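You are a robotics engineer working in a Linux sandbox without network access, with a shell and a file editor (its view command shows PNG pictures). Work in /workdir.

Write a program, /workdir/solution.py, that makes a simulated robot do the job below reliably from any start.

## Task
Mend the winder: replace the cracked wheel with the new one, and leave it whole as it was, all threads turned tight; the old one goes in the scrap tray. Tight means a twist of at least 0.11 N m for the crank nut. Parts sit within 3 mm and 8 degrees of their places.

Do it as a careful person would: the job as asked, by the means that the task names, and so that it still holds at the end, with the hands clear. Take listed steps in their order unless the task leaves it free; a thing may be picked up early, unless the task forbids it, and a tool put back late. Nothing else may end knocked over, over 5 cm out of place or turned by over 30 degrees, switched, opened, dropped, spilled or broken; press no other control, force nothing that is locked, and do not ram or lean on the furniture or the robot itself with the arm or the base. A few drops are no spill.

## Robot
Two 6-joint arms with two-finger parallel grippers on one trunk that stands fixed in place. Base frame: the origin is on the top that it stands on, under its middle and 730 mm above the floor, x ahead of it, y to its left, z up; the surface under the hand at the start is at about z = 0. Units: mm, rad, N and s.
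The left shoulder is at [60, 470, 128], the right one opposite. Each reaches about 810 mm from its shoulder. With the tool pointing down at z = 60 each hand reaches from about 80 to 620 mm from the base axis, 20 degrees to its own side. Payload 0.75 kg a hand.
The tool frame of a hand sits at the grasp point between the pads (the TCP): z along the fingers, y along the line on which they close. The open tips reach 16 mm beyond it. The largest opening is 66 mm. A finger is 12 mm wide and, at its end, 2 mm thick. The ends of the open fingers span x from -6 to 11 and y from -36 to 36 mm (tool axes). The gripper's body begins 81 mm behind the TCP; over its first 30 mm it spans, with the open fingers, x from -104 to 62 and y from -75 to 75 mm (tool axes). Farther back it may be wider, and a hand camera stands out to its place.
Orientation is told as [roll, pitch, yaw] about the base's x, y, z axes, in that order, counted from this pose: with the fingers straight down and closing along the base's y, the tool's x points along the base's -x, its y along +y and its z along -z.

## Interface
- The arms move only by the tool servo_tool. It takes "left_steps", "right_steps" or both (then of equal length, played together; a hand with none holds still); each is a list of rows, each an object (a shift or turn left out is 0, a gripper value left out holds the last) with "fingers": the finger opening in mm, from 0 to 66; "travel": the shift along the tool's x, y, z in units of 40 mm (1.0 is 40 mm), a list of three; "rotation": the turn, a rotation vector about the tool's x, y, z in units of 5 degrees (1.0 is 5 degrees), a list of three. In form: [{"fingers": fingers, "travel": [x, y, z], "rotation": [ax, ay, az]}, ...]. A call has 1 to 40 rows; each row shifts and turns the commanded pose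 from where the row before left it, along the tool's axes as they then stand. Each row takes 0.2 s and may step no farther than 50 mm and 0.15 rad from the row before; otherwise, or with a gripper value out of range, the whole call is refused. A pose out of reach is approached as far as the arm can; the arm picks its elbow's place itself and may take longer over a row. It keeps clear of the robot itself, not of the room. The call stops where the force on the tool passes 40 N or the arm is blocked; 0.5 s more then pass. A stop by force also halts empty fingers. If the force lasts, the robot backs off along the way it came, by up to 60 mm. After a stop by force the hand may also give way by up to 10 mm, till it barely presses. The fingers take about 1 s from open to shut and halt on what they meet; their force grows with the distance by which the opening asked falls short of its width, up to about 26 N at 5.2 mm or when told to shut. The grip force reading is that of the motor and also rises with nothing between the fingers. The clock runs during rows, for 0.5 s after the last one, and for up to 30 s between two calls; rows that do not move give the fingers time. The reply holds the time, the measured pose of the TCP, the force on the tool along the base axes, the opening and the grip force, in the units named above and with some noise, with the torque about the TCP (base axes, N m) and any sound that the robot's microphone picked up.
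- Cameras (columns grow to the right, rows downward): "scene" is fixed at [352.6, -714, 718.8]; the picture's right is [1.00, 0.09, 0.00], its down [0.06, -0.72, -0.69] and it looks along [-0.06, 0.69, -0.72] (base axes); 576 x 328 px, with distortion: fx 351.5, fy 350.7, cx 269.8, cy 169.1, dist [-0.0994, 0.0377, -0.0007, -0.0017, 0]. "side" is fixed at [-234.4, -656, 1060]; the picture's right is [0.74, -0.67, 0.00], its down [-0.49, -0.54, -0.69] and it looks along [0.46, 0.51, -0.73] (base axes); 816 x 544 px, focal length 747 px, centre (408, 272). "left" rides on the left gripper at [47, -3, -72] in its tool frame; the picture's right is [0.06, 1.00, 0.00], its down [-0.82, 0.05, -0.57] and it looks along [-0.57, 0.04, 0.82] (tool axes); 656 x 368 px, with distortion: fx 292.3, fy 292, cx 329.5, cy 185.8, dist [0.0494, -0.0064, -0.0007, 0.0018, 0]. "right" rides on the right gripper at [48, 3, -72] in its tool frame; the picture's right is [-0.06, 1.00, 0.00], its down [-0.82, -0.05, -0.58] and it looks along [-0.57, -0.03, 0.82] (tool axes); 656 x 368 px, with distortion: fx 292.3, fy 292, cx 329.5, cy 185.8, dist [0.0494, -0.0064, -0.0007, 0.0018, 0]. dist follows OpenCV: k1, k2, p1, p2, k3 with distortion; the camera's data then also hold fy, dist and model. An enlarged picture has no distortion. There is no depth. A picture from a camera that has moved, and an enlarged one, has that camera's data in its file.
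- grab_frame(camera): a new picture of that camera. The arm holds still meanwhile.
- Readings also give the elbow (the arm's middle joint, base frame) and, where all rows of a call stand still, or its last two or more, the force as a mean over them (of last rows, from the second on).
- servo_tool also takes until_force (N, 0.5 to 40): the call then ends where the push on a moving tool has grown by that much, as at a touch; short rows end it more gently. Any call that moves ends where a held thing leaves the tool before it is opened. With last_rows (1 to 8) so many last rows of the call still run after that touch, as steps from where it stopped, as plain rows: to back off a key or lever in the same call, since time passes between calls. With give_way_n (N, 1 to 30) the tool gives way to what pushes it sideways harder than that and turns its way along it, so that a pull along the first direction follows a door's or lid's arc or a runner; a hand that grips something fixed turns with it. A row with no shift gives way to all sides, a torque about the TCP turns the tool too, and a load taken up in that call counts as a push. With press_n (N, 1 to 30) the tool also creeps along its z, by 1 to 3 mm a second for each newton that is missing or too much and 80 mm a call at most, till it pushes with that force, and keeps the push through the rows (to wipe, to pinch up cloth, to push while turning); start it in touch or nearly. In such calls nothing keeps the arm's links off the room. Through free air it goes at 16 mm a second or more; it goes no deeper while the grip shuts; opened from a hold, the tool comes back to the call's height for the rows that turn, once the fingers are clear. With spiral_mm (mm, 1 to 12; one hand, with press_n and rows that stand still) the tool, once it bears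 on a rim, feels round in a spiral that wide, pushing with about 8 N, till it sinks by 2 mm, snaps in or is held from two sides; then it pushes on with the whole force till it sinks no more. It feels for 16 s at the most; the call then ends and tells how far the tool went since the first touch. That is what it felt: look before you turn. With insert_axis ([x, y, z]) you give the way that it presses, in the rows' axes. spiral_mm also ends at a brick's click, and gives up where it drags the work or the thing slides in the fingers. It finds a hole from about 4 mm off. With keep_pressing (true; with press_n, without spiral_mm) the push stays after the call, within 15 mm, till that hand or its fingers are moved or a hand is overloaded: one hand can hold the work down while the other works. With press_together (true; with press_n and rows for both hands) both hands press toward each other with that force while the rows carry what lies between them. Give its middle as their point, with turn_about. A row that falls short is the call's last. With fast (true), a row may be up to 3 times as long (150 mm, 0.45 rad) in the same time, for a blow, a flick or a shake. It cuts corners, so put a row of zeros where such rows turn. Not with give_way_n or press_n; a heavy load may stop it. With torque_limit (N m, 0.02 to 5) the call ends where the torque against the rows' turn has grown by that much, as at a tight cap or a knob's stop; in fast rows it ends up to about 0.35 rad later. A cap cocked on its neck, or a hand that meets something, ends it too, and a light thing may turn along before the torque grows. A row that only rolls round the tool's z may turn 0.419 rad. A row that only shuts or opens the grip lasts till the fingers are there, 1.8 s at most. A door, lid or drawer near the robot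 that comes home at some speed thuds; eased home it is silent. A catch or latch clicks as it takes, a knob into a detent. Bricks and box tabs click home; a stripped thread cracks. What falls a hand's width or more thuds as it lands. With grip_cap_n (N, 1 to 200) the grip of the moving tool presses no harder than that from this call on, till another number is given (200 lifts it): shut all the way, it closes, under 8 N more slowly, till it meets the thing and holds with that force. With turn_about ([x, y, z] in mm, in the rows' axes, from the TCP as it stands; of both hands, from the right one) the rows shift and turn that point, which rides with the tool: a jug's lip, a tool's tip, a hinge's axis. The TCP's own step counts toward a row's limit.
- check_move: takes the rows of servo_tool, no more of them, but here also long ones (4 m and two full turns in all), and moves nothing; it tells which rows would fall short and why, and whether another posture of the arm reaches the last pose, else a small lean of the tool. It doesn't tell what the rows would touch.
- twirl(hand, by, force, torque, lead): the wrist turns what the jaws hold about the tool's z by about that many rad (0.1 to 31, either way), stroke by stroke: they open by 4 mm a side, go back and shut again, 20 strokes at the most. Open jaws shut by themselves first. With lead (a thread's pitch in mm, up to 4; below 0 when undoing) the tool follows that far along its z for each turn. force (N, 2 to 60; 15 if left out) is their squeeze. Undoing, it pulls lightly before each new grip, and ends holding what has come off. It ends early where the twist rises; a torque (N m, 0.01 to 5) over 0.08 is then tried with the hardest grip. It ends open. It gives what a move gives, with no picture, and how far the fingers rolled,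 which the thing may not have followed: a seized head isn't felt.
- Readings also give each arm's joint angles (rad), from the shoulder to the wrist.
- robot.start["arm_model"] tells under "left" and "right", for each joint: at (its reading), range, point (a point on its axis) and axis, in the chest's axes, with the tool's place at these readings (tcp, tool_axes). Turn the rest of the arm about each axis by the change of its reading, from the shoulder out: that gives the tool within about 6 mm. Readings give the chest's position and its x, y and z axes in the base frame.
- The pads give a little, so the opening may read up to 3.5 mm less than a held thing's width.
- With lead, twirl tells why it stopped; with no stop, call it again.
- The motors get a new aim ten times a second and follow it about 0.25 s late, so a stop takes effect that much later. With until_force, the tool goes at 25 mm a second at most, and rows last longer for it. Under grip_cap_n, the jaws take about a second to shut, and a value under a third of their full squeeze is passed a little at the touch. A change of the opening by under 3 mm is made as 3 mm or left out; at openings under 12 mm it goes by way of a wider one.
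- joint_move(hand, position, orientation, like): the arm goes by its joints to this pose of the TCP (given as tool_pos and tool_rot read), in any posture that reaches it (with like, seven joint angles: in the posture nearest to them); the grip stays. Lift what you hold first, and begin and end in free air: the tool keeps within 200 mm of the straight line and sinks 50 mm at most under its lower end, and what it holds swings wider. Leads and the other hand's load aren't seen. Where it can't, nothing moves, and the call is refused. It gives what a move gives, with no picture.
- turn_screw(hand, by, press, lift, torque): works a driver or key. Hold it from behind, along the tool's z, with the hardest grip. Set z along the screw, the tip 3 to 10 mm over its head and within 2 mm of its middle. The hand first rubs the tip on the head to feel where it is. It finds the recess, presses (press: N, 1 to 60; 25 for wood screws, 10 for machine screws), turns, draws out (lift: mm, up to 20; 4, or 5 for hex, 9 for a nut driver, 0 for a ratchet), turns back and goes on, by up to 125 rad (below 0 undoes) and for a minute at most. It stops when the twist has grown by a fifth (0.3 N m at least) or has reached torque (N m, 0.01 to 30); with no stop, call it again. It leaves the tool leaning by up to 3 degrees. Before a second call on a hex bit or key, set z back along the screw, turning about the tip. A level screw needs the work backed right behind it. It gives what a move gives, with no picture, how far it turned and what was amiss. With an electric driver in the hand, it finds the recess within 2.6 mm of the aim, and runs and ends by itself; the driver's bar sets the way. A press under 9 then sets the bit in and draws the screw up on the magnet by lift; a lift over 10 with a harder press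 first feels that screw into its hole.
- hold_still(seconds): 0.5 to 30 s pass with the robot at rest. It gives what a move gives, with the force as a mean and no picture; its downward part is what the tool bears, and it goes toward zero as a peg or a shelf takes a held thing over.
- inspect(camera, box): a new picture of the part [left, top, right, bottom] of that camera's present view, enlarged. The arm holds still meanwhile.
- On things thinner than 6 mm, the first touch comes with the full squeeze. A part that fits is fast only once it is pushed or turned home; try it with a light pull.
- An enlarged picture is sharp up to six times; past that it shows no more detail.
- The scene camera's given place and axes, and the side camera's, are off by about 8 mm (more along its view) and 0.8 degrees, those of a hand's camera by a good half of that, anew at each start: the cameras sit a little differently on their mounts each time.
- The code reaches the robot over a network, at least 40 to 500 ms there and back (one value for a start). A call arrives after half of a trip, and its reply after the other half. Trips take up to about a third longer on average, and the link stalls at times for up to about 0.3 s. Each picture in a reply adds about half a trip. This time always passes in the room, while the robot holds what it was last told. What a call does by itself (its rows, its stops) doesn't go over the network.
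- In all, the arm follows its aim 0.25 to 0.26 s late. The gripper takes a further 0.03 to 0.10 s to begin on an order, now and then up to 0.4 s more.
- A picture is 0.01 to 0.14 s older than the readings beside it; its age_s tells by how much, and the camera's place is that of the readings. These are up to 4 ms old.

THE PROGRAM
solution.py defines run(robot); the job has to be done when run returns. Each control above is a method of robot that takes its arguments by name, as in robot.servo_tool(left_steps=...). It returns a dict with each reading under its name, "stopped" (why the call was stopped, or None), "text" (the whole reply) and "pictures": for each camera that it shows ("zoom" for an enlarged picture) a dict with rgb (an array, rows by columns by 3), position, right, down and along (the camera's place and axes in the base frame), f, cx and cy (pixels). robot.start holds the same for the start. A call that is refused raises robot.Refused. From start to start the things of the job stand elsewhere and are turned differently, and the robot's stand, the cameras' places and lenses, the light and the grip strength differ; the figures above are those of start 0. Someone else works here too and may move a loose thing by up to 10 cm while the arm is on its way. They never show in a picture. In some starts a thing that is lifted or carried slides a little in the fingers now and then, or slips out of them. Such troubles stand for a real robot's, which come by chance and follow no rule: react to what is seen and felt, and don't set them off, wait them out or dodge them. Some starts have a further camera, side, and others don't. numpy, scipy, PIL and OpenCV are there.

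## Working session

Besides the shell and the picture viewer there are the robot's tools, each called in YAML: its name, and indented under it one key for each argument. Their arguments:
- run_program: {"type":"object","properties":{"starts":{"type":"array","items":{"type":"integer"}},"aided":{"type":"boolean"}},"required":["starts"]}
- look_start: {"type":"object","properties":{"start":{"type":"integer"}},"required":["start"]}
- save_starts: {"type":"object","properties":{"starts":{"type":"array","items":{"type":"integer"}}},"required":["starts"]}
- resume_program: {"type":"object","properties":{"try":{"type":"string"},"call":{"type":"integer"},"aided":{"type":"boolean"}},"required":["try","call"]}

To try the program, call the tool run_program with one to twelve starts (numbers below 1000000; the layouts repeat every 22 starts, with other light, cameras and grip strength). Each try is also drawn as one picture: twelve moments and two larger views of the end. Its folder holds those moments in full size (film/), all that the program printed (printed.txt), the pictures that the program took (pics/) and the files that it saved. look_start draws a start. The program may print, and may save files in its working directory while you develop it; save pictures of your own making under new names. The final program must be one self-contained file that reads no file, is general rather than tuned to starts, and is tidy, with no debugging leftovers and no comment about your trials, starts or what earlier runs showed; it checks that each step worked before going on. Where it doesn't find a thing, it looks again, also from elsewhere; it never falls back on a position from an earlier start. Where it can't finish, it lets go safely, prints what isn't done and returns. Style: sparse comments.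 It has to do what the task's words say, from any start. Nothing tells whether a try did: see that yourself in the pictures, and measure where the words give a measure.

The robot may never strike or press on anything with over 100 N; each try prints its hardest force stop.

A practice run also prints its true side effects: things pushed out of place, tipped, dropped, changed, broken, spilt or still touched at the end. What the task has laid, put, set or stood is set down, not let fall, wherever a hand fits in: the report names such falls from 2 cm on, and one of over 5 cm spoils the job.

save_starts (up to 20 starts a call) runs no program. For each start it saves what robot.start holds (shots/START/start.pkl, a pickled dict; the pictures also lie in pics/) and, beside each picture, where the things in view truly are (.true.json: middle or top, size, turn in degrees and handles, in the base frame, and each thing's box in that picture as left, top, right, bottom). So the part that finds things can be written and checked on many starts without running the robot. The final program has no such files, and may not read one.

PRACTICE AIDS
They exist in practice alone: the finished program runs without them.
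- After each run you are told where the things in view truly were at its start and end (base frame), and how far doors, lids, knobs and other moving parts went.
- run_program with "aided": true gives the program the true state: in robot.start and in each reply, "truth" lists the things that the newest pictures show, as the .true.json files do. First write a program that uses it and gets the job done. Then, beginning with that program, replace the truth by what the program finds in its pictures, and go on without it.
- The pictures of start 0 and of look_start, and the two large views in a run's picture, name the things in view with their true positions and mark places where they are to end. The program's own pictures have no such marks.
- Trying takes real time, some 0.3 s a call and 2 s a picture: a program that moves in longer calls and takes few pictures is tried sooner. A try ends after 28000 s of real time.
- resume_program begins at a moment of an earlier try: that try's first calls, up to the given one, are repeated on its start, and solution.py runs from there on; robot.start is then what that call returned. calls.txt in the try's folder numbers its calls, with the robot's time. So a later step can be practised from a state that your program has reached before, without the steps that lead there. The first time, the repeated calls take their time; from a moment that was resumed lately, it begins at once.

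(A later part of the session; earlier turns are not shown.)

```bash
cd /workdir && cat src/e_world.py src/f_job.py
```

```text
# ---------------------------------------------------------------- what is known

class Thing:
    def __init__(self, name, model, patterns=(), yaws=(0.0,), width=0):
        self.name, self.model, self.patterns, self.yaws, self.width = name, model, patterns, yaws, width
        self.pose = None


class World:
    """A Kalman filter over the poses of the things and the calibration of the arms."""

    def __init__(self, arms, things):
        self.arms, self.things = arms, things
        sizes = [len(CALIBRATION_SPREAD)] * len(arms) + [6] * len(things)
        self.slot = {item: slice(end - size, end) for item, size, end in zip(arms + things, sizes, np.cumsum(sizes))}
        self.cov = np.zeros((sum(sizes), sum(sizes)))
        self.last_posture = {arm: arm.q for arm in arms}
        for arm in arms:
            self.loosen(arm, np.diag(CALIBRATION_SPREAD ** 2))

    def loosen(self, item, cov):
        slot = self.slot[item]
        self.cov[slot, slot][:len(cov), :len(cov)] += cov

    def put(self, thing, T, cov):
        thing.pose = T
        self.cov[self.slot[thing], :] = self.cov[:, self.slot[thing]] = 0
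        self.loosen(thing, cov)

    def scene(self, arm, without=None):
        to_camera = inv(arm.camera())
        placed = [(thing, thing.pose) for thing in self.things] + [(arm.held, arm.tool() @ arm.grip)]
        return [(thing.model, to_camera @ T) for thing, T in placed if thing not in (None, without) and T is not None]

    def expect(self, arm, thing):
        """The thing's pose in the camera, and how that changes with the filter's state."""
        moved = np.linalg.norm(arm.q - self.last_posture[arm])
        self.last_posture[arm] = arm.q
        self.loosen(arm, np.eye(6) * (0.003 * min(moved, 0.7)) ** 2)
        expected = inv(arm.camera()) @ thing.pose
        slope = np.zeros((6, len(self.cov)))
        slope[:, self.slot[thing]] = np.eye(6)
        for i, nudge in enumerate(np.diag(CALIBRATION_SPREAD * 1e-3)):
            nudged = inv(arm.camera(arm.calibration + nudge)) @ thing.pose
            slope[:, self.slot[arm].start + i] = between(expected, nudged) / nudge[i]
        return expected, slope, slope @ self.cov @ slope.T + spread(0.1, 0.1, 0.0005, 0.0005)

    def correct(self, arm, thing, fit):
        for last in (False, True):
            expected, slope, cov = self.expect(arm, thing)
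            gain = self.cov @ slope.T @ np.linalg.inv(cov)
            change = gain @ between(expected, fit.pose)
            for each in self.arms:
                each.calibration = each.calibration + change[self.slot[each]]
            for each in self.things:
                if each.pose is not None:
                    each.pose = each.pose @ twist(change[self.slot[each]])
            if last:
                self.cov -= gain @ (cov - fit.cov) @ gain.T

    def observe(self, arm, view, thing, reach=5, least=0.55, places=()):
        """Fit the thing in the picture, and learn from a good fit."""
        expected, _, cov = self.expect(arm, thing)
        starts = [inv(arm.camera()) @ place for place in places]
        fit = best_fit(view, thing.model, expected, cov, self.scene(arm, thing), reach, starts)
        report(thing.name, fit)  # dev
        if fit.share < least or fit.count < 20:
            return False
        self.correct(arm, thing, fit)
        say('   ', thing.name, p6(thing.pose), '| tool', p6(arm.tool()))  # dev
        return True

    def observe_held(self, arm, view, cov, reach, least=0.55):
        expected = inv(arm.camera_mount()) @ arm.grip
        fit = best_fit(view, arm.held.model, expected, cov, self.scene(arm, arm.held), reach)
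        report('held ' + arm.held.name, fit)  # dev
        if fit.share < least or fit.count < 20:
            return False
        arm.grip = arm.camera_mount() @ fit.pose
        say('    grip', p6(inv(arm.grip)))  # dev
        return True


# ---------------------------------------------------------------- the job

QUARTER = np.pi / 2
PITCH = 1.0
STROKE = 5.0
ALL_ROUND = np.radians(np.arange(-180, 180, 10))
LYING = spread(4, 1, 0.004, 0.1)


def darkness(tones):
    return np.clip(-tones[..., 2], 0, 1.5)


def brightness(tones):
    return likeness(tones, "white") * np.clip(1 + tones[..., 2], 0, 1)


def rim(inner, outer):
    return lambda x, y: 1.0 * (abs(np.hypot(x, y) - (inner + outer) / 2) < (outer - inner) / 2) - (
        abs(np.hypot(x, y) - inner + 8) < 5)


def zoom_box(lens, points, margin=14):
    pixels = lens.project(points)
    low, high = pixels.min(0) - margin, pixels.max(0) + margin
    half = np.maximum((high - low) / 2, [90, 50])
    half = np.minimum(np.maximum(half, half[::-1] * [1.2, 0.56]), lens.size / 2)
    middle = np.clip((low + high) / 2, half, lens.size - half)
    return np.r_[middle - half, middle + half].round()


class Job:
    def __init__(self, robot):
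        self.robot = robot
        self.left, self.right = self.arms = [Arm(robot, "left"), Arm(robot, "right")]
        self.lens = {arm: View(robot.start["pictures"][arm.name]) for arm in self.arms}
        self.board = Thing("board", board_model())
        self.winder = Thing("winder", winder_model("yellow"),
                            [(26, 190, hue_of("plate", "yellow", "red"), slab(65, -175, 75, 35)),
                             (42, 80, hue_of("yellow", "wood"), disc(50, 75))], ALL_ROUND)
        self.nut = Thing("nut", nut_model(), [(10, 26, hue_of("brass"), disc(12, 25))], width=26)
        self.crank = Thing("crank", crank_model(), [(8, 75, hue_of("wood", "plate"), slab(16, -17, 60, 14))],
                           ALL_ROUND, 32)
        self.old_wheel = Thing("cracked wheel", wheel_model("yellow"), [(12, 76, hue_of("yellow"), disc(50, 75))],
                               width=40)
        self.new_wheel = Thing("new wheel", wheel_model("white"),
                               [(12, 76, brightness, disc(50, 75)), (10, 60, darkness, rim(50, 57))], width=40)
        self.tray = Thing("tray", tray_model(), [(20, 150, hue_of("blue"), slab(80, -80, 80, 25))],
                          np.radians(np.arange(-45, 45, 5)))
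        self.world = World(self.arms, [self.board, self.winder, self.nut, self.crank, self.old_wheel,
                                       self.new_wheel, self.tray])

    # ------------------------------------------------------------ places and ways

    def on_winder(self, x=0, y=0, z=0, yaw=0):
        return flat(*self.winder.pose[:2, 3], 0, heading(self.winder.pose)) @ flat(x, y, z, yaw)

    def over_axle(self, z, yaw, x=0, y=0):
        return self.on_winder(x, y) @ tool_pose((0, 0, z), yaw)

    def rest_pose(self, arm):
        return tool_pose((125, 290 * arm.side, 105), -QUARTER * arm.side)

    def headroom(self, arm, a, b):
        """The height of the TCP at which the hand and its load clear all that stands between two points."""
        points = np.vstack([apply(t.pose, t.model.corners()) for t in self.world.things if t.pose is not None])
        along = np.clip((points[:, :2] - a) @ (b - a) / ((b - a) @ (b - a) + 1e-9), 0, 1)
        near = np.linalg.norm(points[:, :2] - a - along[:, None] * (b - a), axis=1) < 75
        below = max(16, arm.grip[2, 3] if arm.held else 0)
        return max(points[near, 2].max(initial=0) + 15, 75) + below

    def travel(self, arm, goal):
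        for other in self.arms:
            if other is not arm and other.tool()[1, 3] * other.side < 250 or other is not arm and other.tool()[0, 3] > 170:
                self.move(other, self.rest_pose(other))
        self.move(arm, goal)

    def move(self, arm, goal):
        here = arm.tool()
        height = self.headroom(arm, here[:2, 3], goal[:2, 3])
        way = [arm.eased(raised(T, height - T[2, 3])) for T in (here, goal) if T[2, 3] < height - 3]
        if not arm.glide(*way, goal, pace=22 if arm.held else 35):
            raise Trouble(f"the {arm.name} arm was stopped on its way")

    # ------------------------------------------------------------ looking

    def close_up(self, arm, points):
        return arm.picture(zoom_box(self.lens[arm], apply(inv(arm.camera()), points)))

    def look(self, arm, thing, **options):
        small = thing in (self.nut, self.crank)
        view = self.close_up(arm, apply(thing.pose, thing.model.corners())) if small else arm.picture()
        return self.world.observe(arm, view, thing, **options)

    def look_at_winder(self, arm, slide=1.5):
        self.world.loosen(self.winder, spread(slide, 0, 0, slide / 100))
        before = self.winder.pose
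        if not self.look(arm, self.winder, reach=4 + 2 * slide):
            raise Trouble("the winder is not where it stood")
        for part in self.mounted:
            part.pose = self.winder.pose @ inv(before) @ part.pose

    def check_grip(self, arm, cov):
        for reach in (3, 8):
            view = self.close_up(arm, apply(arm.tool() @ arm.grip, arm.held.model.corners()))
            if self.world.observe_held(arm, view, cov, reach):
                return view
        raise Trouble(f"the {arm.held.name} is not held as it should be")

    def survey(self):
        scene = View(self.robot.start["pictures"]["scene"])
        views = [(scene, scene.told)]
        for arm in self.arms:
            self.lens[arm].hide_fingers(arm.mount, arm.gap)
            views.append((self.lens[arm], arm.camera()))
        for thing, z, half in ((self.winder, 0, 250), (self.tray, BOARD_TOP, 450), (self.new_wheel, BOARD_TOP, 450)):
            score, x, y, yaw = match_patterns(views, thing.patterns, (340, 50), half, thing.yaws, 5, 1)[0]
            say('start', thing.name, score, x, y, yaw)  # dev
            self.world.put(thing, flat(x, y, z, yaw), spread(20, 0.01, 1e-4, 0.12))
        self.mounted = [self.crank, self.nut]
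        self.dress()
        for arm in self.arms:
            arm.glide(raised(self.rest_pose(arm), 120), self.rest_pose(arm), pace=35)
            if not arm.find_mount():
                raise Trouble("mount")
        self.nut_arm = min(self.arms, key=lambda a: a.stretch(self.over_axle(90, 0)))
        self.calibrated = []
        self.calibrate(self.nut_arm)

    def calibrate(self, arm):
        """Look at the winder from two sides."""
        yaw = -QUARTER * arm.side
        self.travel(arm, arm.eased(self.over_axle(220, yaw)))
        view = arm.picture()
        places = match_patterns([(view, arm.camera())], self.winder.patterns, self.winder.pose[:2, 3], 70,
                                heading(self.winder.pose) + np.radians(np.arange(-20, 21, 4)), count=1)
        if not self.world.observe(arm, view, self.winder, 22, 0.4, [flat(x, y, 0, a) for _, x, y, a in places]):
            raise Trouble("the winder was not found")
        if not self.calibrated:
            self.dress()
        self.calibrated.append(arm)
        arm.glide(arm.eased(self.over_axle(160, 0, x=-25)))
        self.look_at_winder(arm, 0)

    def dress(self):
        self.world.put(self.board, self.on_winder(), spread(0, 0, 0, 0))
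        self.world.put(self.crank, self.on_winder(z=CRANK_SEAT), spread(1.5, 1, 0.04, 0.1))
        self.world.put(self.nut, self.on_winder(z=NUT_SEAT), spread(1.5, 1.5, 0.01, 0.01))

    # ------------------------------------------------------------ handling

    def take(self, arm, thing):
        """Shut the fingers on the thing."""
        arm.fingers(0)
        if abs(arm.gap - thing.width + 1.5) > 4:
            arm.fingers(thing.width + 14)
            raise Trouble(f"the fingers missed the {thing.name}")
        self.hold(arm, thing)

    def hold(self, arm, thing):
        arm.held, arm.grip, thing.pose = thing, inv(arm.tool()) @ thing.pose, None
        arm.grip[1, 3] = 0
        arm.lag_cov[1:3, 0, 0] += 0.003 ** 2
        if thing in self.mounted:
            self.mounted.remove(thing)

    def let_go(self, arm, at, extra=12):
        thing, arm.held = arm.held, None
        self.world.put(thing, at, LYING)
        arm.fingers(thing.width + extra)
        arm.lag_cov[1:3, 0, 0] += 0.003 ** 2

    def set_down(self, arm, place):
        goal = place @ inv(arm.grip)
        self.travel(arm, raised(goal, 30))
        self.check_grip(arm, spread(1.5, 1.5, 0.05, 0.03))
        goal = place @ inv(arm.grip)
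        arm.settle(raised(goal, 8), 3, 2)
        arm.glide(raised(goal, -1.5), pace=3, learn=False)
        say('set down', p6(arm.tool() @ arm.grip))  # dev
        self.let_go(arm, place)
        arm.glide(raised(goal, 45), pace=12)

    def spare_place(self, x, y, yaw):
        return flat(self.board.pose[0, 3] + x, y, 0, yaw)

    def floor(self, x, y):
        for thing, low, high, z in ((self.winder, (-65, -175), (65, 75), PLATE_TOP),
                                    (self.tray, (-78, -78), (78, 78), TRAY_FLOOR),
                                    (self.board, (-110, -440), (110, 340), BOARD_TOP)):
            point = apply(inv(thing.pose), [x, y, 0])[:2]
            if (point > low).all() and (point < high).all():
                return z
        return 0

    def search(self, arm, thing):
        """Look for a loose thing round its last place."""
        last = thing.pose
        for dx, dy in ((0, 0), (-40, 100), (-40, -100), (-110, 0), (60, 0)):
            x, y = last[:2, 3] + [dx, dy]
            self.travel(arm, arm.eased(tool_pose((x - 30, y, 175), 0)))
            view = arm.picture()
            for score, px, py, yaw in match_patterns([(view, arm.camera())], thing.patterns, (x, y), 170, thing.yaws):
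                say('candidate', score, px, py, yaw)  # dev
                self.world.put(thing, flat(px, py, self.floor(px, py), yaw), spread(8, 1, 0.01, 0.1))
                if self.world.observe(arm, view, thing, 12):
                    return
            thing.pose = last
        raise Trouble(f"the {thing.name} was not found")

    def pick(self, arm, thing, hold, orient=None):
        arm.fingers(thing.width + 16)
        for _ in range(5):
            before = thing.pose
            self.travel(arm, raised(before @ hold, 50))
            self.world.put(thing, before, LYING)
            if not self.look(arm, thing, reach=8):
                self.search(arm, thing)
            if orient:
                orient(arm)
            shift = between(before, thing.pose)
            if np.linalg.norm(shift[:3]) < 12 and abs(shift[5]) < 0.2:
                break
        else:
            raise Trouble(f"the {thing.name} does not keep still")
        goal = thing.pose @ hold
        arm.settle(raised(goal, 17), 1.5, 3)
        arm.settle(goal, 1, 1)
        say('pick', between(goal, arm.tool()))  # dev
        self.take(arm, thing)
        arm.glide(raised(arm.tool(), 25), pace=6, learn=False)

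    def height_over(self, arm, seat):
        return (arm.tool() @ arm.grip)[2, 3] - seat[2, 3]

    def slip_on(self, arm, seat, entry, play):
        """Lower the held part onto its seat; where it catches, lift it and try a little to the side."""
        point = arm.grip[:3, 3]
        shifts = np.vstack([np.zeros((3, 2)), ring(play, 6)[0], ring(2 * play, 8)[0]])
        for shift in shifts:
            goal = seat @ flat(*shift) @ inv(arm.grip)
            arm.settle(raised(goal, entry + 3), play / 2, 1.5, point)
            height = self.height_over(arm, seat)
            while height > 0.8:
                wanted = max(height - 6, -1)
                arm.glide(raised(goal, wanted), pace=1.5, learn=False)
                before, height = height, self.height_over(arm, seat)
                say('slip', p6(inv(seat) @ arm.tool() @ arm.grip), 'wanted', round(wanted, 1), arm.reply[arm.name + '_force'])  # dev
                if height > max(wanted, 0) + 2 and arm.reply[arm.name + "_force"][2] > 4:
                    break
            else:
                return
            entry = height
        raise Trouble(f"the {arm.held.name} does not go on")

    # ------------------------------------------------------------ the nut

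    def nut_grip(self, arm, roll):
        """The tool on the nut's axis, with the wrist at this roll."""
        point = self.nut.pose[:3, 3] + [0, 0, 20]
        return tool_pose(point, np.arctan2(*(point[1::-1] - arm.shoulder[1::-1])) + roll)

    def regrip_nut(self, arm, roll):
        arm.roll(roll - arm.q[5])
        self.world.loosen(self.nut, spread(1.5, 0.3, 0, 0))
        if not self.look(arm, self.nut, reach=2.5):
            raise Trouble("the nut is not on the stud")
        arm.settle(self.nut_grip(arm, roll), 0.9, 1.5)
        say('grip', p6(inv(self.nut.pose) @ arm.tool()))  # dev
        arm.fingers(19)
        if abs(arm.gap - 24.5) > 3:
            raise Trouble("the fingers missed the nut")

    def turn_nut(self, arm, angle, **options):
        rise = PITCH * angle / (2 * np.pi)
        arm.roll(angle, rise, **options)
        self.nut.pose = raised(self.nut.pose, rise)

    def nut_is_free(self, arm):
        before = arm.tool()
        for pull in (2.5, 4):
            start = arm.tool()
            arm.glide(raised(start, pull), learn=False)
            say('pull', round(arm.tool()[2, 3] - start[2, 3], 1), arm.reply[arm.name + '_force'])  # dev
            if arm.tool()[2, 3] - start[2, 3] < pull / 2 and arm.reply[arm.name + "_force"][2] < -5:
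                arm.glide(before, learn=False)
                return False
        return True

    def undo_nut(self):
        arm, yaw = self.nut_arm, -QUARTER * self.nut_arm.side
        arm.fingers(34)
        self.travel(arm, arm.eased(self.over_axle(135, yaw)))
        self.look_at_winder(arm)
        self.world.put(self.nut, self.on_winder(z=NUT_SEAT), spread(0.5, 0.3, 0.002, 0.002))
        arm.settle(self.over_axle(108, yaw))
        arm.settle(self.over_axle(NUT_SEAT + 20, yaw), 1.5, 2)
        for _ in range(14):
            self.regrip_nut(arm, -STROKE / 2)
            self.turn_nut(arm, STROKE)
            grip = inv(arm.tool()) @ self.nut.pose
            if self.nut.pose[2, 3] > THREAD_END - 0.35 and self.nut_is_free(arm):
                break
            arm.fingers(32)
        else:
            raise Trouble("the nut does not come off")
        arm.fingers(0)
        self.hold(arm, self.nut)
        arm.grip = flat(z=grip[2, 3]) @ pose(R=DOWN)
        arm.glide(raised(arm.tool(), 10), pace=5)
        arm.roll(-arm.q[5] * 0.6)
        self.set_down(arm, self.spare_place(-150, 125 * arm.side, yaw))
        self.world.loosen(self.winder, spread(5, 0, 0, 0.04))

    def do_up_nut(self):
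        arm = self.nut_arm
        self.pick(arm, self.nut, tool_pose((0, 0, 19.5), 0))
        yaw = -QUARTER * arm.side
        self.travel(arm, arm.eased(self.over_axle(125, yaw, x=-30)))
        self.check_grip(arm, spread(1.5, 1, 0.02, 0.002))
        self.look_at_winder(arm)
        self.nut.pose = self.on_winder(z=THREAD_END)
        seat = self.nut_grip(arm, STROKE / 2) @ flat(z=20) @ pose(R=DOWN)
        self.nut.pose = None
        arm.glide(self.over_axle(108, yaw))
        arm.settle(self.over_axle(104, yaw))
        arm.roll(STROKE / 2 - arm.q[5])
        self.slip_on(arm, seat, STUD_TOP - THREAD_END, 1.2)
        arm.held = None
        self.world.put(self.nut, seat, spread(0.5, 0.3, 0.002, 0.002))
        self.turn_nut(arm, -STROKE)
        if self.nut_is_free(arm):
            raise Trouble("the thread did not take")
        while True:
            arm.fingers(32)
            self.regrip_nut(arm, STROKE / 2)
            left = (self.nut.pose[2, 3] - NUT_SEAT) / PITCH * 2 * np.pi
            if left < STROKE + 1:
                break
            self.turn_nut(arm, -STROKE)
        self.tighten(arm)

    def tighten(self, arm):
        for i in range(25):
            arm.roll(-0.2)
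            arm.servo([{}] * 3)
            say('tight', round(arm.q[5], 3), np.degrees(between(arm.command, arm.told)[5]).round(2), arm.reply[arm.name + '_torque'], arm.gap)  # dev

    # ------------------------------------------------------------ crank and wheels

    def lean_for_axle(self, arm, yaw):
        """The tool's turn in the winder's frame, leaned about the closing axis to spare the arm's reach."""
        for lean in np.arange(0, 0.4, 0.03):
            T = min((self.over_axle(115, yaw) @ pose(R=turn([0, a, 0])) for a in (lean, -lean)), key=arm.stretch)
            if arm.stretch(T) < EASY_REACH:
                break
        return pose(R=(inv(self.on_winder()) @ T)[:3, :3])

    def crank_hold(self):
        return flat(0, 8, 2) @ self.lean_for_axle(self.left, QUARTER) @ flat(-2, 0, -16)

    def wheel_hold(self, arm):
        return flat(0, 0, 15.5) @ self.lean_for_axle(arm, QUARTER if arm is self.left else 0) @ flat(-2, 0, -16)

    def take_off_crank(self):
        arm, hold = self.left, self.crank_hold()
        if arm not in self.calibrated:
            self.calibrate(arm)
        arm.fingers(46)
        self.travel(arm, raised(self.crank.pose @ hold, 60))
        self.look_at_winder(arm, 5)
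        self.world.put(self.crank, self.crank.pose, spread(0.7, 0.7, 0.04, 0.1))
        if not self.look(arm, self.crank, least=0.4):
            raise Trouble("the crank was not found")
        goal = self.on_winder(z=CRANK_SEAT, yaw=heading(inv(self.winder.pose) @ self.crank.pose)) @ hold
        arm.settle(raised(goal, 15), 1.5, 3)
        arm.settle(goal, 1, 0.8)
        self.take(arm, self.crank)
        arm.glide(raised(arm.tool(), 30), pace=4, learn=False)
        self.set_down(arm, self.spare_place(-185, 200, -QUARTER))

    def take_off_wheel(self):
        arm = self.nut_arm
        hold = self.wheel_hold(arm)
        arm.fingers(54)
        self.travel(arm, raised(self.on_winder(z=WHEEL_SEAT) @ hold, 55))
        self.look_at_winder(arm)
        self.old_wheel.pose = self.on_winder(z=WHEEL_SEAT)
        goal = self.old_wheel.pose @ hold
        arm.settle(raised(goal, 18), 1.5, 3)
        arm.settle(goal, 0.8, 1.2)
        self.take(arm, self.old_wheel)
        self.winder.model = winder_model()
        top = raised(arm.tool(), 62)
        arm.glide(top, pace=4, learn=False)
        say('lifted', between(top, arm.tool()), arm.reply[arm.name + '_force'])  # dev
        self.check_grip(arm, spread(1.5, 1.5, 0.03, 0.01))
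        arm.glide(self.on_winder(-100, -20) @ inv(self.on_winder()) @ top)
        self.look_at_winder(arm, 3)
        if arm is self.left:
            self.set_down(arm, self.spare_place(-172, 0, -2 * QUARTER))

    def scrap_wheel(self):
        arm = self.right
        if arm.held is None:
            self.old_wheel.pose = flat(*self.old_wheel.pose[:3, 3])
            self.travel(arm, tool_pose(self.old_wheel.pose[:3, 3] + [0, 0, 170], QUARTER))
            self.search(arm, self.old_wheel)
            self.old_wheel.pose = flat(*self.old_wheel.pose[:3, 3], QUARTER)
            self.pick(arm, self.old_wheel, tool_pose((0, 0, 31.5), 0))
        self.travel(arm, tool_pose(self.tray.pose[:3, 3] + [-150, 0, 120], -QUARTER * 0.9))
        self.check_grip(arm, spread(1.5, 1.5, 0.03, 0.01))
        view = arm.picture()
        score, x, y, yaw = match_patterns([(view, arm.camera())], self.tray.patterns, self.tray.pose[:2, 3], 70, self.tray.yaws)[0]
        self.world.observe(arm, view, self.tray, 15, 0.4, [flat(x, y, BOARD_TOP, yaw)])
        arm.roll(QUARTER)
        self.set_down(arm, flat(*self.tray.pose[:2, 3], TRAY_FLOOR, heading(arm.tool() @ arm.grip)))
        self.move(arm, self.rest_pose(arm))

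    def square_up(self, arm):
        """Turn the new wheel's frame to its square boss."""
        wheel = self.new_wheel
        view = self.close_up(arm, apply(wheel.pose, [[-16, -16, 38], [16, 16, 38], [16, -16, 38], [-16, 16, 38]]))
        self.world.observe(arm, view, wheel, 3, 0.4)
        yaw, clarity = boss_yaw(view, inv(arm.camera()) @ wheel.pose)
        say('boss', np.degrees(yaw), clarity)  # dev
        yaw = heading(wheel.pose) + yaw
        wheel.pose = flat(*wheel.pose[:3, 3], -0.85 + wrap(yaw + 0.85, QUARTER))

    def fit_wheel(self):
        arm, wheel = self.left, self.new_wheel
        self.search(arm, wheel)
        wheel.pose = flat(*wheel.pose[:3, 3], -0.85)
        self.pick(arm, wheel, self.wheel_hold(arm), self.square_up)
        self.travel(arm, self.on_winder(-100, -20, STUD_TOP + 12) @ inv(arm.grip))
        view = self.check_grip(arm, spread(1.5, 1.5, 0.03, 0.002))
        say('boss in hand', boss_yaw(view, inv(arm.camera_mount()) @ arm.grip))  # dev
        self.look_at_winder(arm, 3)
        seat = self.on_winder(z=WHEEL_SEAT)
        arm.glide(self.on_winder(z=STUD_TOP + 12) @ inv(arm.grip), pace=15)
        self.slip_on(arm, seat, STUD_TOP - WHEEL_SEAT, 1.2)
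        self.let_go(arm, seat)
        wheel.pose = None
        self.winder.model = winder_model("white")
        arm.glide(raised(arm.tool(), 45), pace=10)
        self.look_at_winder(arm, 3)
        view = self.close_up(arm, apply(self.on_winder(), [[-16, -16, 68], [16, 16, 68], [16, -16, 68], [-16, 16, 68]]))
        self.boss, clarity = boss_yaw(view, inv(arm.camera()) @ self.on_winder(z=WHEEL_SEAT))
        say('boss', np.degrees(self.boss), clarity)  # dev

    def fit_crank(self):
        arm = self.left
        self.pick(arm, self.crank, self.crank_hold())
        self.travel(arm, self.on_winder(-60, 0, STUD_TOP + 15) @ inv(arm.grip))
        self.check_grip(arm, spread(1.5, 1, 0.03, 0.02))
        arm.glide(self.on_winder(0, 25, STUD_TOP + 15) @ inv(arm.grip))
        self.look_at_winder(arm)
        seat = self.on_winder(z=CRANK_SEAT, yaw=self.boss)
        arm.glide(raised(seat, 28) @ inv(arm.grip))
        self.slip_on(arm, seat, BOSS_TOP - CRANK_SEAT, 0.8)
        self.close_up(arm, apply(seat, self.crank.model.corners()))
        self.let_go(arm, seat)
        self.mounted.append(self.crank)
        arm.glide(raised(arm.tool(), 55), pace=10)
        self.look_at_winder(arm, 2)
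        self.world.put(self.crank, self.crank.pose, spread(0.7, 2, 0.04, 0.1))
        self.look(arm, self.crank, least=0.4)


def run(robot):
    job = Job(robot)
    job.survey()
    job.undo_nut()
    job.take_off_crank()
    job.take_off_wheel()
    job.scrap_wheel()
    job.fit_wheel()
    job.fit_crank()
    job.do_up_nut()
```

```bash
cd /workdir && cat dev/wrap.py dev/mkstate.py dev/r1.py dev/replay.py dev/cur.py sheet.py; ls runs runs/012_start4; cat runs/012_start4/printed.txt | tail -60
```

```text
# ---------------------------------------------------------------- development wrapper
import pickle, os, time, traceback, zlib, base64
np.set_printoptions(precision=2, suppress=True, linewidth=200)
class Rec:
    def __init__(s, robot): s.r=robot; s.start=robot.start; s.Refused=robot.Refused; s.log=[]; s.n=0; s.clock=0
    def __getattr__(s, name):
        def call(**k):
            try: r=getattr(s.r,name)(**k)
            except s.Refused as e:
                s.log.append((name,k,{'refused':str(e)})); print('   refused',name,str(e)[:300]); raise
            s.n+=1; s.clock=r.get('clock',s.clock)
            keep=dict(r)
            if 'pictures' in r: keep['pictures']={c:dict(p,rgb=cv2.imencode('.png',p['rgb'])[1].ravel()) for c,p in r['pictures'].items()}
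            s.log.append((name,k,keep))
            extra=[l for l in r['text'].split('\n') if not l.startswith(('left_','right_','chest','clock','left joints','right joints','truth','taken')) and 'times; it has' not in l and l.strip()]
            if extra or r.get('stopped'): print(f'   [{s.n}] {name} >',r.get('stopped'),' | '.join(extra)[:300])
            return r
        return call
REC=None; STATE=None
def say(*a): print(f'[{REC.n} {REC.clock:.0f}s]',*a)
def p6(T):
    if T[2,2]<0: T=T@pose(R=DOWN)
    return f'{T[:3,3].round(1)} yaw {np.degrees(heading(T)):.1f} tip {np.degrees(T[:2,2]).round(1)}'
_fit=fit_edges; FITS=[]
def fit_edges(view,model,expected,cov,others=(),start=None,reach=5):
    f=_fit(view,model,expected,cov,others,start,reach)
    FITS.append((REC.n,view,model,f,others,expected)); del FITS[:-40]
    return f
def overlay(view,model,T,others,sc=1.5):
    im=cv2.resize(view.rgb[...,::-1].astype(np.uint8),None,fx=sc,fy=sc,interpolation=cv2.INTER_CUBIC)
    rows,px,n,c=visible_edges(view,model,T,others)
    if len(rows):
        off,ok=seek_edges(view,px,n,c,3)
        P=lambda x:tuple((((x+.5)*sc-.5)*16).round().astype(int).tolist())
        for u,m,o,k in zip(px,n,off,ok):
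            t=m[::-1]*[2,-2]
            cv2.line(im,P(u-t),P(u+t),(0,255,0) if k and abs(o)<1.3+view.focal[0]/1500 else (255,0,255) if k else (255,100,0),2,cv2.LINE_AA,4)
    return im
def report(tag,f):
    for n,view,model,g,others,exp in FITS[::-1]:
        if g is f:
            d=between(exp,f.pose); sd=np.sqrt(np.diag(f.cov))
            say(f'see {tag}: n {f.count} share {f.share:.2f} d {d[:3].round(1)} {np.degrees(d[3:]).round(1)} sd {sd[:3].round(1)} {np.degrees(sd[3:]).round(1)}')
            os.makedirs('ov',exist_ok=True); cv2.imwrite(f'ov/{n:03d}_{tag.replace(" ","_")}.jpg',overlay(view,model,f.pose,others)); return
def restore(robot):
    S=pickle.loads(zlib.decompress(base64.b64decode(STATE)))
    live=robot.start; robot.start=S['start']; job=Job(robot); robot.start=live
    items={x.name:x for x in job.arms+job.world.things}
    def back(v):
        if isinstance(v,tuple) and len(v)==2 and isinstance(v[0],str) and v[0]=='@': return items.get(v[1])
        if isinstance(v,dict): return {back(k):back(x) for k,x in v.items()}
        if isinstance(v,(list,tuple)): return type(v)(back(x) for x in v)
        return v
    for name,d in S['items'].items():
        if name in items: items[name].__dict__.update(back(d))
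    job.__dict__.update(back(S['job']))
    old=S['slots']; names=[n for n in old if n in items]
    io=np.concatenate([np.arange(old[n].start,old[n].stop) for n in names]); inew=np.concatenate([np.arange(job.world.slot[items[n]].start,job.world.slot[items[n]].stop) for n in names])
    job.world.cov[np.ix_(inew,inew)]=S['cov'][np.ix_(io,io)]
    job.world.last_posture={a:a.q for a in job.arms}
    robot.n=S['n']
    return job
_run=run
def run(robot):
    global REC
    REC=Rec(robot); first=dict(REC.start); t0=time.process_time()
    try:
        if STATE: resumed(restore(REC))
        else: _run(REC)
    except Exception: print(traceback.format_exc())
    finally:
        say('cpu',round(time.process_time()-t0))
        pickle.dump((first,REC.log),open('rec.pkl','wb'))
"""mkstate.py RUN N: state of the job just before call N+1 -> dev/state.py"""
import sys,zlib,base64,gc
sys.path.insert(0,'/workdir/dev')
from replay import *
run,N=sys.argv[1],int(sys.argv[2])
g,_=replay(run,until=N)
job=g['JOB']
items=job.arms+job.world.things
def plain(v):
    if any(v is x for x in items): return ('@',v.name)
    if isinstance(v,dict): return {plain(k):plain(x) for k,x in v.items()}
    if isinstance(v,(list,tuple)): return type(v)(plain(x) for x in v)
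    if v is None or isinstance(v,(np.ndarray,np.generic,int,float,str,bool)): return v
    raise TypeError
def fields(o,skip=()):
    d={}
    for k,v in o.__dict__.items():
        if k in skip: continue
        try: d[k]=plain(v)
        except TypeError: pass
    return d
st=dict(pickle.loads(zlib.decompress(base64.b64decode(g['STATE'])))['start'] if g.get('STATE') else load(run)[0])
st['pictures']={c:dict(p,rgb=np.zeros_like(p['rgb'])) for c,p in st['pictures'].items()}
for x in job.arms: x.reply={k:v for k,v in x.reply.items() if k!='pictures'}
S=dict(start=st,n=N,items={x.name:fields(x,('patterns','yaws')) for x in items},job=fields(job,('arms',)),cov=job.world.cov,slots={x.name:job.world.slot[x] for x in items})
open('/workdir/dev/state.py','w').write('STATE='+repr(base64.b64encode(zlib.compress(pickle.dumps(S))))+'\n')
print('state at',g['REC'].n,list(S['job']))
def resumed(job):
    arm, w = job.left, job.world
    def where(tag):
        c=arm.solve(arm.command,arm.q,lambda q:arm.chain(q)[0])[0]
        say(tag, p6(arm.tool()), 'cmd-told',(arm.command[:3,3]-arm.told[:3,3]).round(1),'lag',((c-arm.q)*1000).round(0), 'F', arm.reply.get(arm.name+'_mean force'))
    def step(d,n=1,**k):
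        rows=[{'travel':(arm.command[:3,:3].T@np.array(d)/40).tolist()}]*n+[{}]*3
        r=job.robot.servo_tool(left_steps=rows,**k); arm.read(r); arm.command=pose(np.array(d)*n)@arm.command
    T=arm.tool(); arm.glide(raised(T,24-T[2,3]),pace=5); where('near')
    for i in range(12): step([0,0,-1]); where('down')
    for i in range(6): step([1,0,0]); where('x')
    for i in range(6): step([0,1,0]); where('y')
    for i in range(10): step([0,0,3]); where('up')
    step([0,0,-0.6],37,until_force=6); where('until'); arm.lose_command()
    T=arm.tool(); arm.glide(raised(T,5),pace=5); where('near')
    r=job.robot.servo_tool(left_steps=[{}]*20,press_n=3); arm.read(r); where('press3')
    r=job.robot.servo_tool(left_steps=[{}]*5); arm.read(r); where('after')
"""Offline replay: exec a run's own solution.py against its recorded replies; keeps (n, view, camera pose in winder frame)."""
import pickle, cv2, numpy as np, os, sys, io, contextlib
class Stop(BaseException): pass
def load(run):
    st,log=pickle.load(open(f'{run}/rec.pkl','rb'))
    for name,k,r in log:
        for p in r.get('pictures',{}).values():
            if p['rgb'].ndim<3: p['rgb']=cv2.imdecode(p['rgb'],1)
    return st,log
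def replay(run,src=None,quiet=True,until=10**9):
    st,log=load(run)
    class Fake:
        start=st; Refused=type('Refused',(Exception,),{}); i=0
        def __getattr__(s,name):
            def call(**k):
                if s.i>=len(log) or g['REC'].n>=until: raise Stop('end')
                n,kk,r=log[s.i]; s.i+=1
                if n!=name: raise Stop(f'call {s.i}: {name} vs {n}')
                if 'refused' in r: raise s.Refused(r['refused'])
                return r
            return call
    g={'__name__':'sol'}
    cwd=os.getcwd(); code=open(src or f'{run}/solution.py').read()
    os.makedirs('/tmp/rp',exist_ok=True); os.chdir('/tmp/rp')
    exec(code,g)
    shots={}
    oc=g['World'].observe
    def obs(self,arm,view,thing,*a,**k):
        ok=oc(self,arm,view,thing,*a,**k)
        shots[g['REC'].n]=dict(view=view,cam=arm.camera(),tool=arm.tool(),gap=arm.gap,poses={t.name:t.pose for t in self.things})
        return ok
    g['World'].observe=obs
    op=g['Arm'].picture
    def pic(arm,*a,**k):
        v=op(arm,*a,**k); W=g.get('WORLD')
        shots[g['REC'].n]=dict(view=v,cam=arm.camera(),tool=arm.tool(),gap=arm.gap,poses={t.name:t.pose for t in W.things} if W else {})
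        return v
    g['Arm'].picture=pic
    oi=g['World'].__init__
    def init(self,*a): oi(self,*a); g['WORLD']=self
    g['World'].__init__=init
    g['pickle']=type('P',(),dict(dump=staticmethod(lambda *a:None),dumps=staticmethod(pickle.dumps),loads=staticmethod(pickle.loads),load=staticmethod(pickle.load)))
    oj=g['Job'].__init__
    def jinit(self,*a): g['JOB']=self; oj(self,*a)
    g['Job'].__init__=jinit
    try:
        with contextlib.redirect_stdout(io.StringIO()) if quiet else contextlib.nullcontext(): g['run'](Fake())
    except Stop as e:
        if str(e)!='end': print('replay:',e)
    os.chdir(cwd)
    return g,shots
def rect(g,shot,at,half,step=0.06,grid=5):
    v=shot['view']; line=np.arange(-half,half,step)
    P=np.stack([*np.meshgrid(line,-line),np.zeros((len(line),)*2)],-1)
    px=v.project(g['apply'](g['inv'](shot['cam'])@at,P))
    im=g['sample'](v.rgb,px)[...,::-1].astype(np.uint8).copy()
    for k in np.arange(-(half//grid)*grid,half,grid):
        c=int(round((k+half)/step))
        for j in range(0,len(line),12):
            im[j:j+2,c:c+1]=(255,0,0) if k else (0,0,255); im[c:c+1,j:j+2]=(255,0,0) if k else (0,0,255)
    return im
"""current vision code as globals, with overlay()"""
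import sys; sys.path.insert(0,'/workdir/dev')
from replay import *
exec(''.join(open('/workdir/src/'+f).read() for f in ('a_geo.py','b_models.py','c_vision.py')))
w=open('/workdir/dev/wrap.py').read(); exec(w[w.index('def overlay'):w.index('def report')]); exec(w[w.index('def p6'):w.index('_fit=')])
np.set_printoptions(precision=2,suppress=True,linewidth=200)
def sheet(ims,cols=3,w=500,out='/workdir/pics/a.png'):
    ims=[cv2.resize(i,(w,int(i.shape[0]*w/i.shape[1])),interpolation=cv2.INTER_AREA) for i in ims]
    h=max(i.shape[0] for i in ims); ims=[np.pad(i,((0,h-i.shape[0]),(0,0),(0,0))) for i in ims]
    while len(ims)%cols: ims.append(ims[0]*0)
    cv2.imwrite(out,np.vstack([np.hstack(ims[i:i+cols]) for i in range(0,len(ims),cols)]))
def shots_of(run):
    f=f'/tmp/shots_{os.path.basename(run)}.pkl'
    if not os.path.exists(f):
        g,S=replay(run)
        pickle.dump({n:dict(s,view=s['view'].__dict__) for n,s in S.items()},open(f,'wb'))
    S=pickle.load(open(f,'rb'))
    for s in S.values():
        v=View.__new__(View); v.__dict__=s['view']; s['view']=v
    return S
import sys,cv2,numpy as np,glob,os
def sheet(files,out,cols=2,w=656):
    ims=[]
    for f in files:
        i=cv2.imread(f); s=w/i.shape[1]; i=cv2.resize(i,None,fx=s,fy=s,interpolation=cv2.INTER_AREA if s<1 else cv2.INTER_CUBIC)
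        cv2.putText(i,'/'.join(f.split('/')[-3:]).replace('/pics','')[-30:],(5,15),0,0.5,(0,255,255),1); ims.append(i)
    rows=[]
    for k in range(0,len(ims),cols):
        r=ims[k:k+cols]; h=max(i.shape[0] for i in r)
        r=[cv2.copyMakeBorder(i,0,h-i.shape[0],0,w-i.shape[1],0) for i in r]
        while len(r)<cols: r.append(np.zeros_like(r[0]))
        rows.append(np.hstack(r))
    cv2.imwrite(out,np.vstack(rows))
if __name__=='__main__':
    sheet(sys.argv[4:],sys.argv[1],int(sys.argv[2]),int(sys.argv[3]))
runs:
003_start0
004_start0
005_start4
005_start5
005_start6
006_start4
007_start4
008_start4
009_start4
010_start4
011_start4
012_start4

runs/012_start4:
calls.txt
film
film.png
ov
pics
printed.txt
rec.pkl
solution.py
[10 20s]     winder [361.9 135.4  -0. ] yaw -2.5 tip [-0.  0.] | tool [340.5 136.6 161.9] yaw -2.1 tip [-0.3  0.2]
[13 26s] see winder: n 169 share 0.97 d [0.2 0.5 0.2] [-0.  -0.   0.2] sd [0.1 0.2 0.2] [0.2 0.1 0.1]
[13 26s]     winder [362.1 135.8  -0. ] yaw -2.2 tip [-0. -0.] | tool [362.6 134.  133.7] yaw -92.6 tip [0.1 0.3]
[17 31s] see nut: n 79 share 0.82 d [-0.4  0.5 -0.4] [-0.  -0.1 -0.1] sd [0.2 0.1 0.2] [0.2 0.2 1.7]
[17 31s]     nut [362.  135.9  68.9] yaw -2.2 tip [-0.  0.] | tool [362.9 135.8  87.1] yaw 170.1 tip [ 0.1 -0.1]
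[20 35s] grip [ 0.5 -0.2 21.2] yaw 171.2 tip [ 0. -0.]
[25 45s] see nut: n 74 share 0.77 d [ 0.2  0.3 -0. ] [-0.  -0.1 -0.1] sd [0.1 0.1 0.2] [0.2 0.2 1.7]
[25 45s]     nut [362.2 136.2  69.6] yaw -2.2 tip [-0.  0.] | tool [361.9 136.4  89.8] yaw 170.1 tip [0.2 0.2]
[25 45s] grip [-0.3  0.2 20.2] yaw 172.3 tip [0.2 0.2]
[30 55s] see nut: n 76 share 0.79 d [-0.  -0.1 -0. ] [-0. -0. -0.] sd [0.1 0.  0.1] [0.2 0.2 1.7]
[30 55s]     nut [362.1 136.1  70.3] yaw -2.2 tip [-0.1  0. ] | tool [361.9 136.6  90.3] yaw 169.9 tip [0.2 0. ]
[30 55s] grip [-0.2  0.5 20. ] yaw 172.1 tip [ 0.2 -0. ]
[35 66s] see nut: n 80 share 0.83 d [-0.8  0.7  0.3] [ 0. -0. -0.] sd [0.1 0.  0.1] [0.2 0.2 1.7]
[35 66s]     nut [361.3 136.8  71.4] yaw -2.2 tip [-0.1  0. ] | tool [362.4 137.1  91.4] yaw 170.2 tip [ 0.2 -0.1]
[36 68s] grip [ 0.5 -0.6 20.4] yaw 171.1 tip [0.2 0.1]
[41 78s] see nut: n 74 share 0.77 d [-0.  -0.4 -0.2] [-0. -0. -0.] sd [0.1 0.  0.1] [0.2 0.1 1.7]
[41 78s]     nut [361.3 136.4  72. ] yaw -2.2 tip [-0.1  0. ] | tool [361.1 136.1  93.2] yaw 170.1 tip [-0.2  0.1]
[41 78s] grip [-0.2 -0.3 21.2] yaw 172.3 tip [-0.1  0. ]
[46 88s] see nut: n 80 share 0.83 d [-0.8  0.5  0.1] [-0. -0. -0.] sd [0.1 0.  0.1] [0.1 0.1 1.7]
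[46 88s]     nut [360.5 137.   72.9] yaw -2.2 tip [-0.1  0. ] | tool [360.  138.   94.9] yaw 169.9 tip [-0.  -0.3]
[47 90s] grip [-0.6 -0.2 20.6] yaw 171.1 tip [ 0.2 -0.1]
[52 100s] see nut: n 81 share 0.84 d [ 0.2 -0.1 -0. ] [-0. -0. -0.] sd [0.1 0.  0.1] [0.1 0.1 1.7]
[52 100s]     nut [360.7 136.8  73.6] yaw -2.2 tip [-0.1  0. ] | tool [360.9 137.5  93.2] yaw 170.3 tip [ 0.2 -0.2]
[52 100s] grip [ 0.2  0.6 19.6] yaw 172.5 tip [ 0.3 -0.2]
[57 111s] see nut: n 76 share 0.79 d [-0.2  0.1 -0.1] [-0. -0. -0.] sd [0.1 0.  0.1] [0.1 0.1 1.7]
[57 111s]     nut [360.5 137.   74.3] yaw -2.2 tip [-0.1  0. ] | tool [360.7 138.   92.7] yaw 170.1 tip [ 0.3 -0.3]
[58 112s] grip [-0.4 -0.1 21.4] yaw 171.2 tip [ 0.1 -0.2]
[61 118s] pull 6.0 [0.0, -0.6, -2.0]
[62 119s] pull 8.0 [0.2, -0.3, -2.0]
[67 129s] see held nut: n 66 share 0.86 d [-0.8  0.1  0.6] [ 0.2  0.8 -0. ] sd [0.4 0.1 0.4] [0.4 0.6 1.7]
[67 129s]     grip [ 0.4 -0.  21.6] yaw 0.0 tip [-0.8  0.2]
[70 134s] set down [213.  124.4  -0.4] yaw -89.7 tip [-0.   0.1]
[75 146s] see winder: n 115 share 0.93 d [-3.1  1.5 -0.1] [-0.   0.1  0.2] sd [0.1 0.2 0.2] [0.2 0.2 0.3]
[75 146s]     winder [359.7 136.7   0. ] yaw -1.6 tip [ 0. -0.] | tool [363.3 145.4 134.9] yaw 88.0 tip [-0.1 -0.1]
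[76 146s] see crank: n 105 share 0.96 d [ 0.7 -0.6 -0. ] [-2.1 -0.1  0.3] sd [0.1 0.2 0.4] [0.4 0.4 0.1]
[76 146s]     crank [359.6 137.2  57.9] yaw -1.7 tip [-0.   2.1] | tool [362.8 145.9 134.9] yaw 87.9 tip [-0.1 -0.1]
[82 159s] see held crank: n 84 share 0.91 d [-0.1  0.8  0.7] [-0.6 -0.1  0.1] sd [0.1 0.2 0.3] [0.3 0.3 0.1]
[82 159s]     grip [ 0.1  8.5 16.8] yaw 89.8 tip [ 0.1 -2.8]
[84 163s] set down [176.6 200.3  -0.5] yaw -89.5 tip [0.1 0.3]
[89 171s] see winder: n 142 share 0.95 d [ 0.4  0.7 -0. ] [-0.  -0.1  0.1] sd [0.1 0.1 0.2] [0.2 0.2 0.2]
[89 171s]     winder [359.4 138.    0. ] yaw -1.6 tip [ 0. -0.] | tool [359.6 140.1 111.2] yaw 88.8 tip [ 0.5 -0.5]
[98 186s] lifted [ 0.24 -0.45  2.05 -0.01 -0.01  0.  ] [0.8, -0.4, -2.6]
[99 186s] see held cracked wheel: n 83 share 0.72 d [-0.3  0.4  0.3] [ 0.1  0.2 -0. ] sd [0.1 0.1 0.2] [0.4 0.4 0.6]
[99 186s]     grip [ 0.1  2.7 30.3] yaw 90.1 tip [-0.3  0.1]
[101 188s] see winder: n 18 share 1.00 d [-0.  0. -0.] [ 0.   0.  -0.3] sd [0.9 4.  0.9] [0.2 0.2 0.4]
Traceback (most recent call last):
  File "solution.py", line 1346, in run
    else: _run(REC)
          ~~~~^^^^^
  File "solution.py", line 1271, in run
    job.take_off_wheel()
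    ~~~~~~~~~~~~~~~~~~^^
  File "solution.py", line 1195, in take_off_wheel
    self.look_at_winder(arm, 3)
    ~~~~~~~~~~~~~~~~~~~^^^^^^^^
  File "solution.py", line 895, in look_at_winder
    raise Trouble("the winder is not where it stood")
<run_path>.Trouble: the winder is not where it stood

[101 188s] cpu 5
```

```bash
cd /workdir && tail -30 runs/012_start4/calls.txt | cut -c1-260; ls runs/012_start4/pics | tail -12; cat shots/4/pics/000_scene.true.json | head -80
```

```text
72 136.7 s servo_tool
73 138.0 s servo_tool
74 145.6 s servo_tool
75 145.8 s grab_frame
76 146.2 s inspect
77 148.5 s servo_tool
78 150.0 s servo_tool
79 151.5 s servo_tool
80 154.1 s servo_tool
81 158.8 s servo_tool
82 159.0 s inspect
83 160.9 s servo_tool
84 162.6 s servo_tool
85 163.9 s servo_tool
86 165.6 s servo_tool
87 166.9 s servo_tool
88 171.2 s servo_tool
89 171.4 s grab_frame
90 173.3 s servo_tool
91 174.8 s servo_tool
92 176.0 s servo_tool
93 177.1 s servo_tool
94 178.2 s servo_tool
95 179.3 s servo_tool
96 180.4 s servo_tool
97 181.7 s servo_tool
98 185.8 s servo_tool
99 186.0 s inspect
100 188.4 s servo_tool
101 188.6 s grab_frame
097_left.json
097_left.png
098_zoom.json
098_zoom.png
105_zoom.json
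105_zoom.png
114_left.json
114_left.png
125_zoom.json
125_zoom.png
127_left.json
127_left.png
{"time_s": 0.0, "things": [{"name": "new wheel", "centre": [317.0, 324.0, 27.0], "size": [110.0, 110.0, 38.0], "yaw": 179.0, "tilt": 0, "foot_top_z": [8.0, 46.0], "box": [200, 145, 242, 172]}, {"name": "crank", "centre": [372.0, 162.0, 84.0], "size": [77.0, 32.0, 52.0], "yaw": 90.0, "tilt": 3, "foot_top_z": [56.0, 112.0], "box": [258, 144, 287, 177]}, {"name": "crank nut", "centre": [372.0, 140.0, 76.0], "size": [26.0, 26.0, 14.0], "yaw": -90.0, "tilt": 0, "foot_top_z": [69.0, 83.0], "box": [272, 161, 283, 171]}, {"name": "cracked wheel", "centre": [372.0, 140.0, 49.0], "size": [110.0, 110.0, 38.0], "yaw": -90.0, "tilt": 0, "foot_top_z": [30.0, 68.0], "box": [254, 165, 295, 196]}, {"name": "scrap tray", "top": [372.0, -160.0, 12.0], "size": [154.0, 154.0], "yaw": -90.0}, {"name": "winder base", "centre": [372.0, 90.0, 87.0], "size": [250.0, 130.0, 158.0], "yaw": -90.0, "tilt": 0, "foot_top_z": [8.0, 166.0], "box": [239, 160, 327, 243]}, {"name": "scrap tray", "centre": [372.0, -160.0, 23.0], "size": [160.0, 160.0, 30.0], "yaw": -90.0, "tilt": 0, "foot_top_z": [8.0, 38.0], "box": [308, 242, 421, 301]}, {"name": "parts board", "centre": [372.0, 90.0, 4.0], "size": [780.0, 220.0, 8.0], "yaw": -90.0, "tilt": 0, "foot_top_z": [0.0, 8.0], "box": [178, 119, 455, 339]}, {"name": "winder leaflet", "centre": [604.0, 120.0, 133.0], "size": [420.0, 193.0, 265.0], "yaw": -88.0, "tilt": 0, "foot_top_z": [0.0, 265.0], "box": [277, 55, 459, 208]}]}
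```

```bash
cd /workdir && python3 sheet.py pics/a.png 2 760 runs/012_start4/pics/127_left.png runs/012_start4/pics/125_zoom.png runs/012_start4/pics/114_left.png start0/pics/000_side.png
```

```text
(no output)
```

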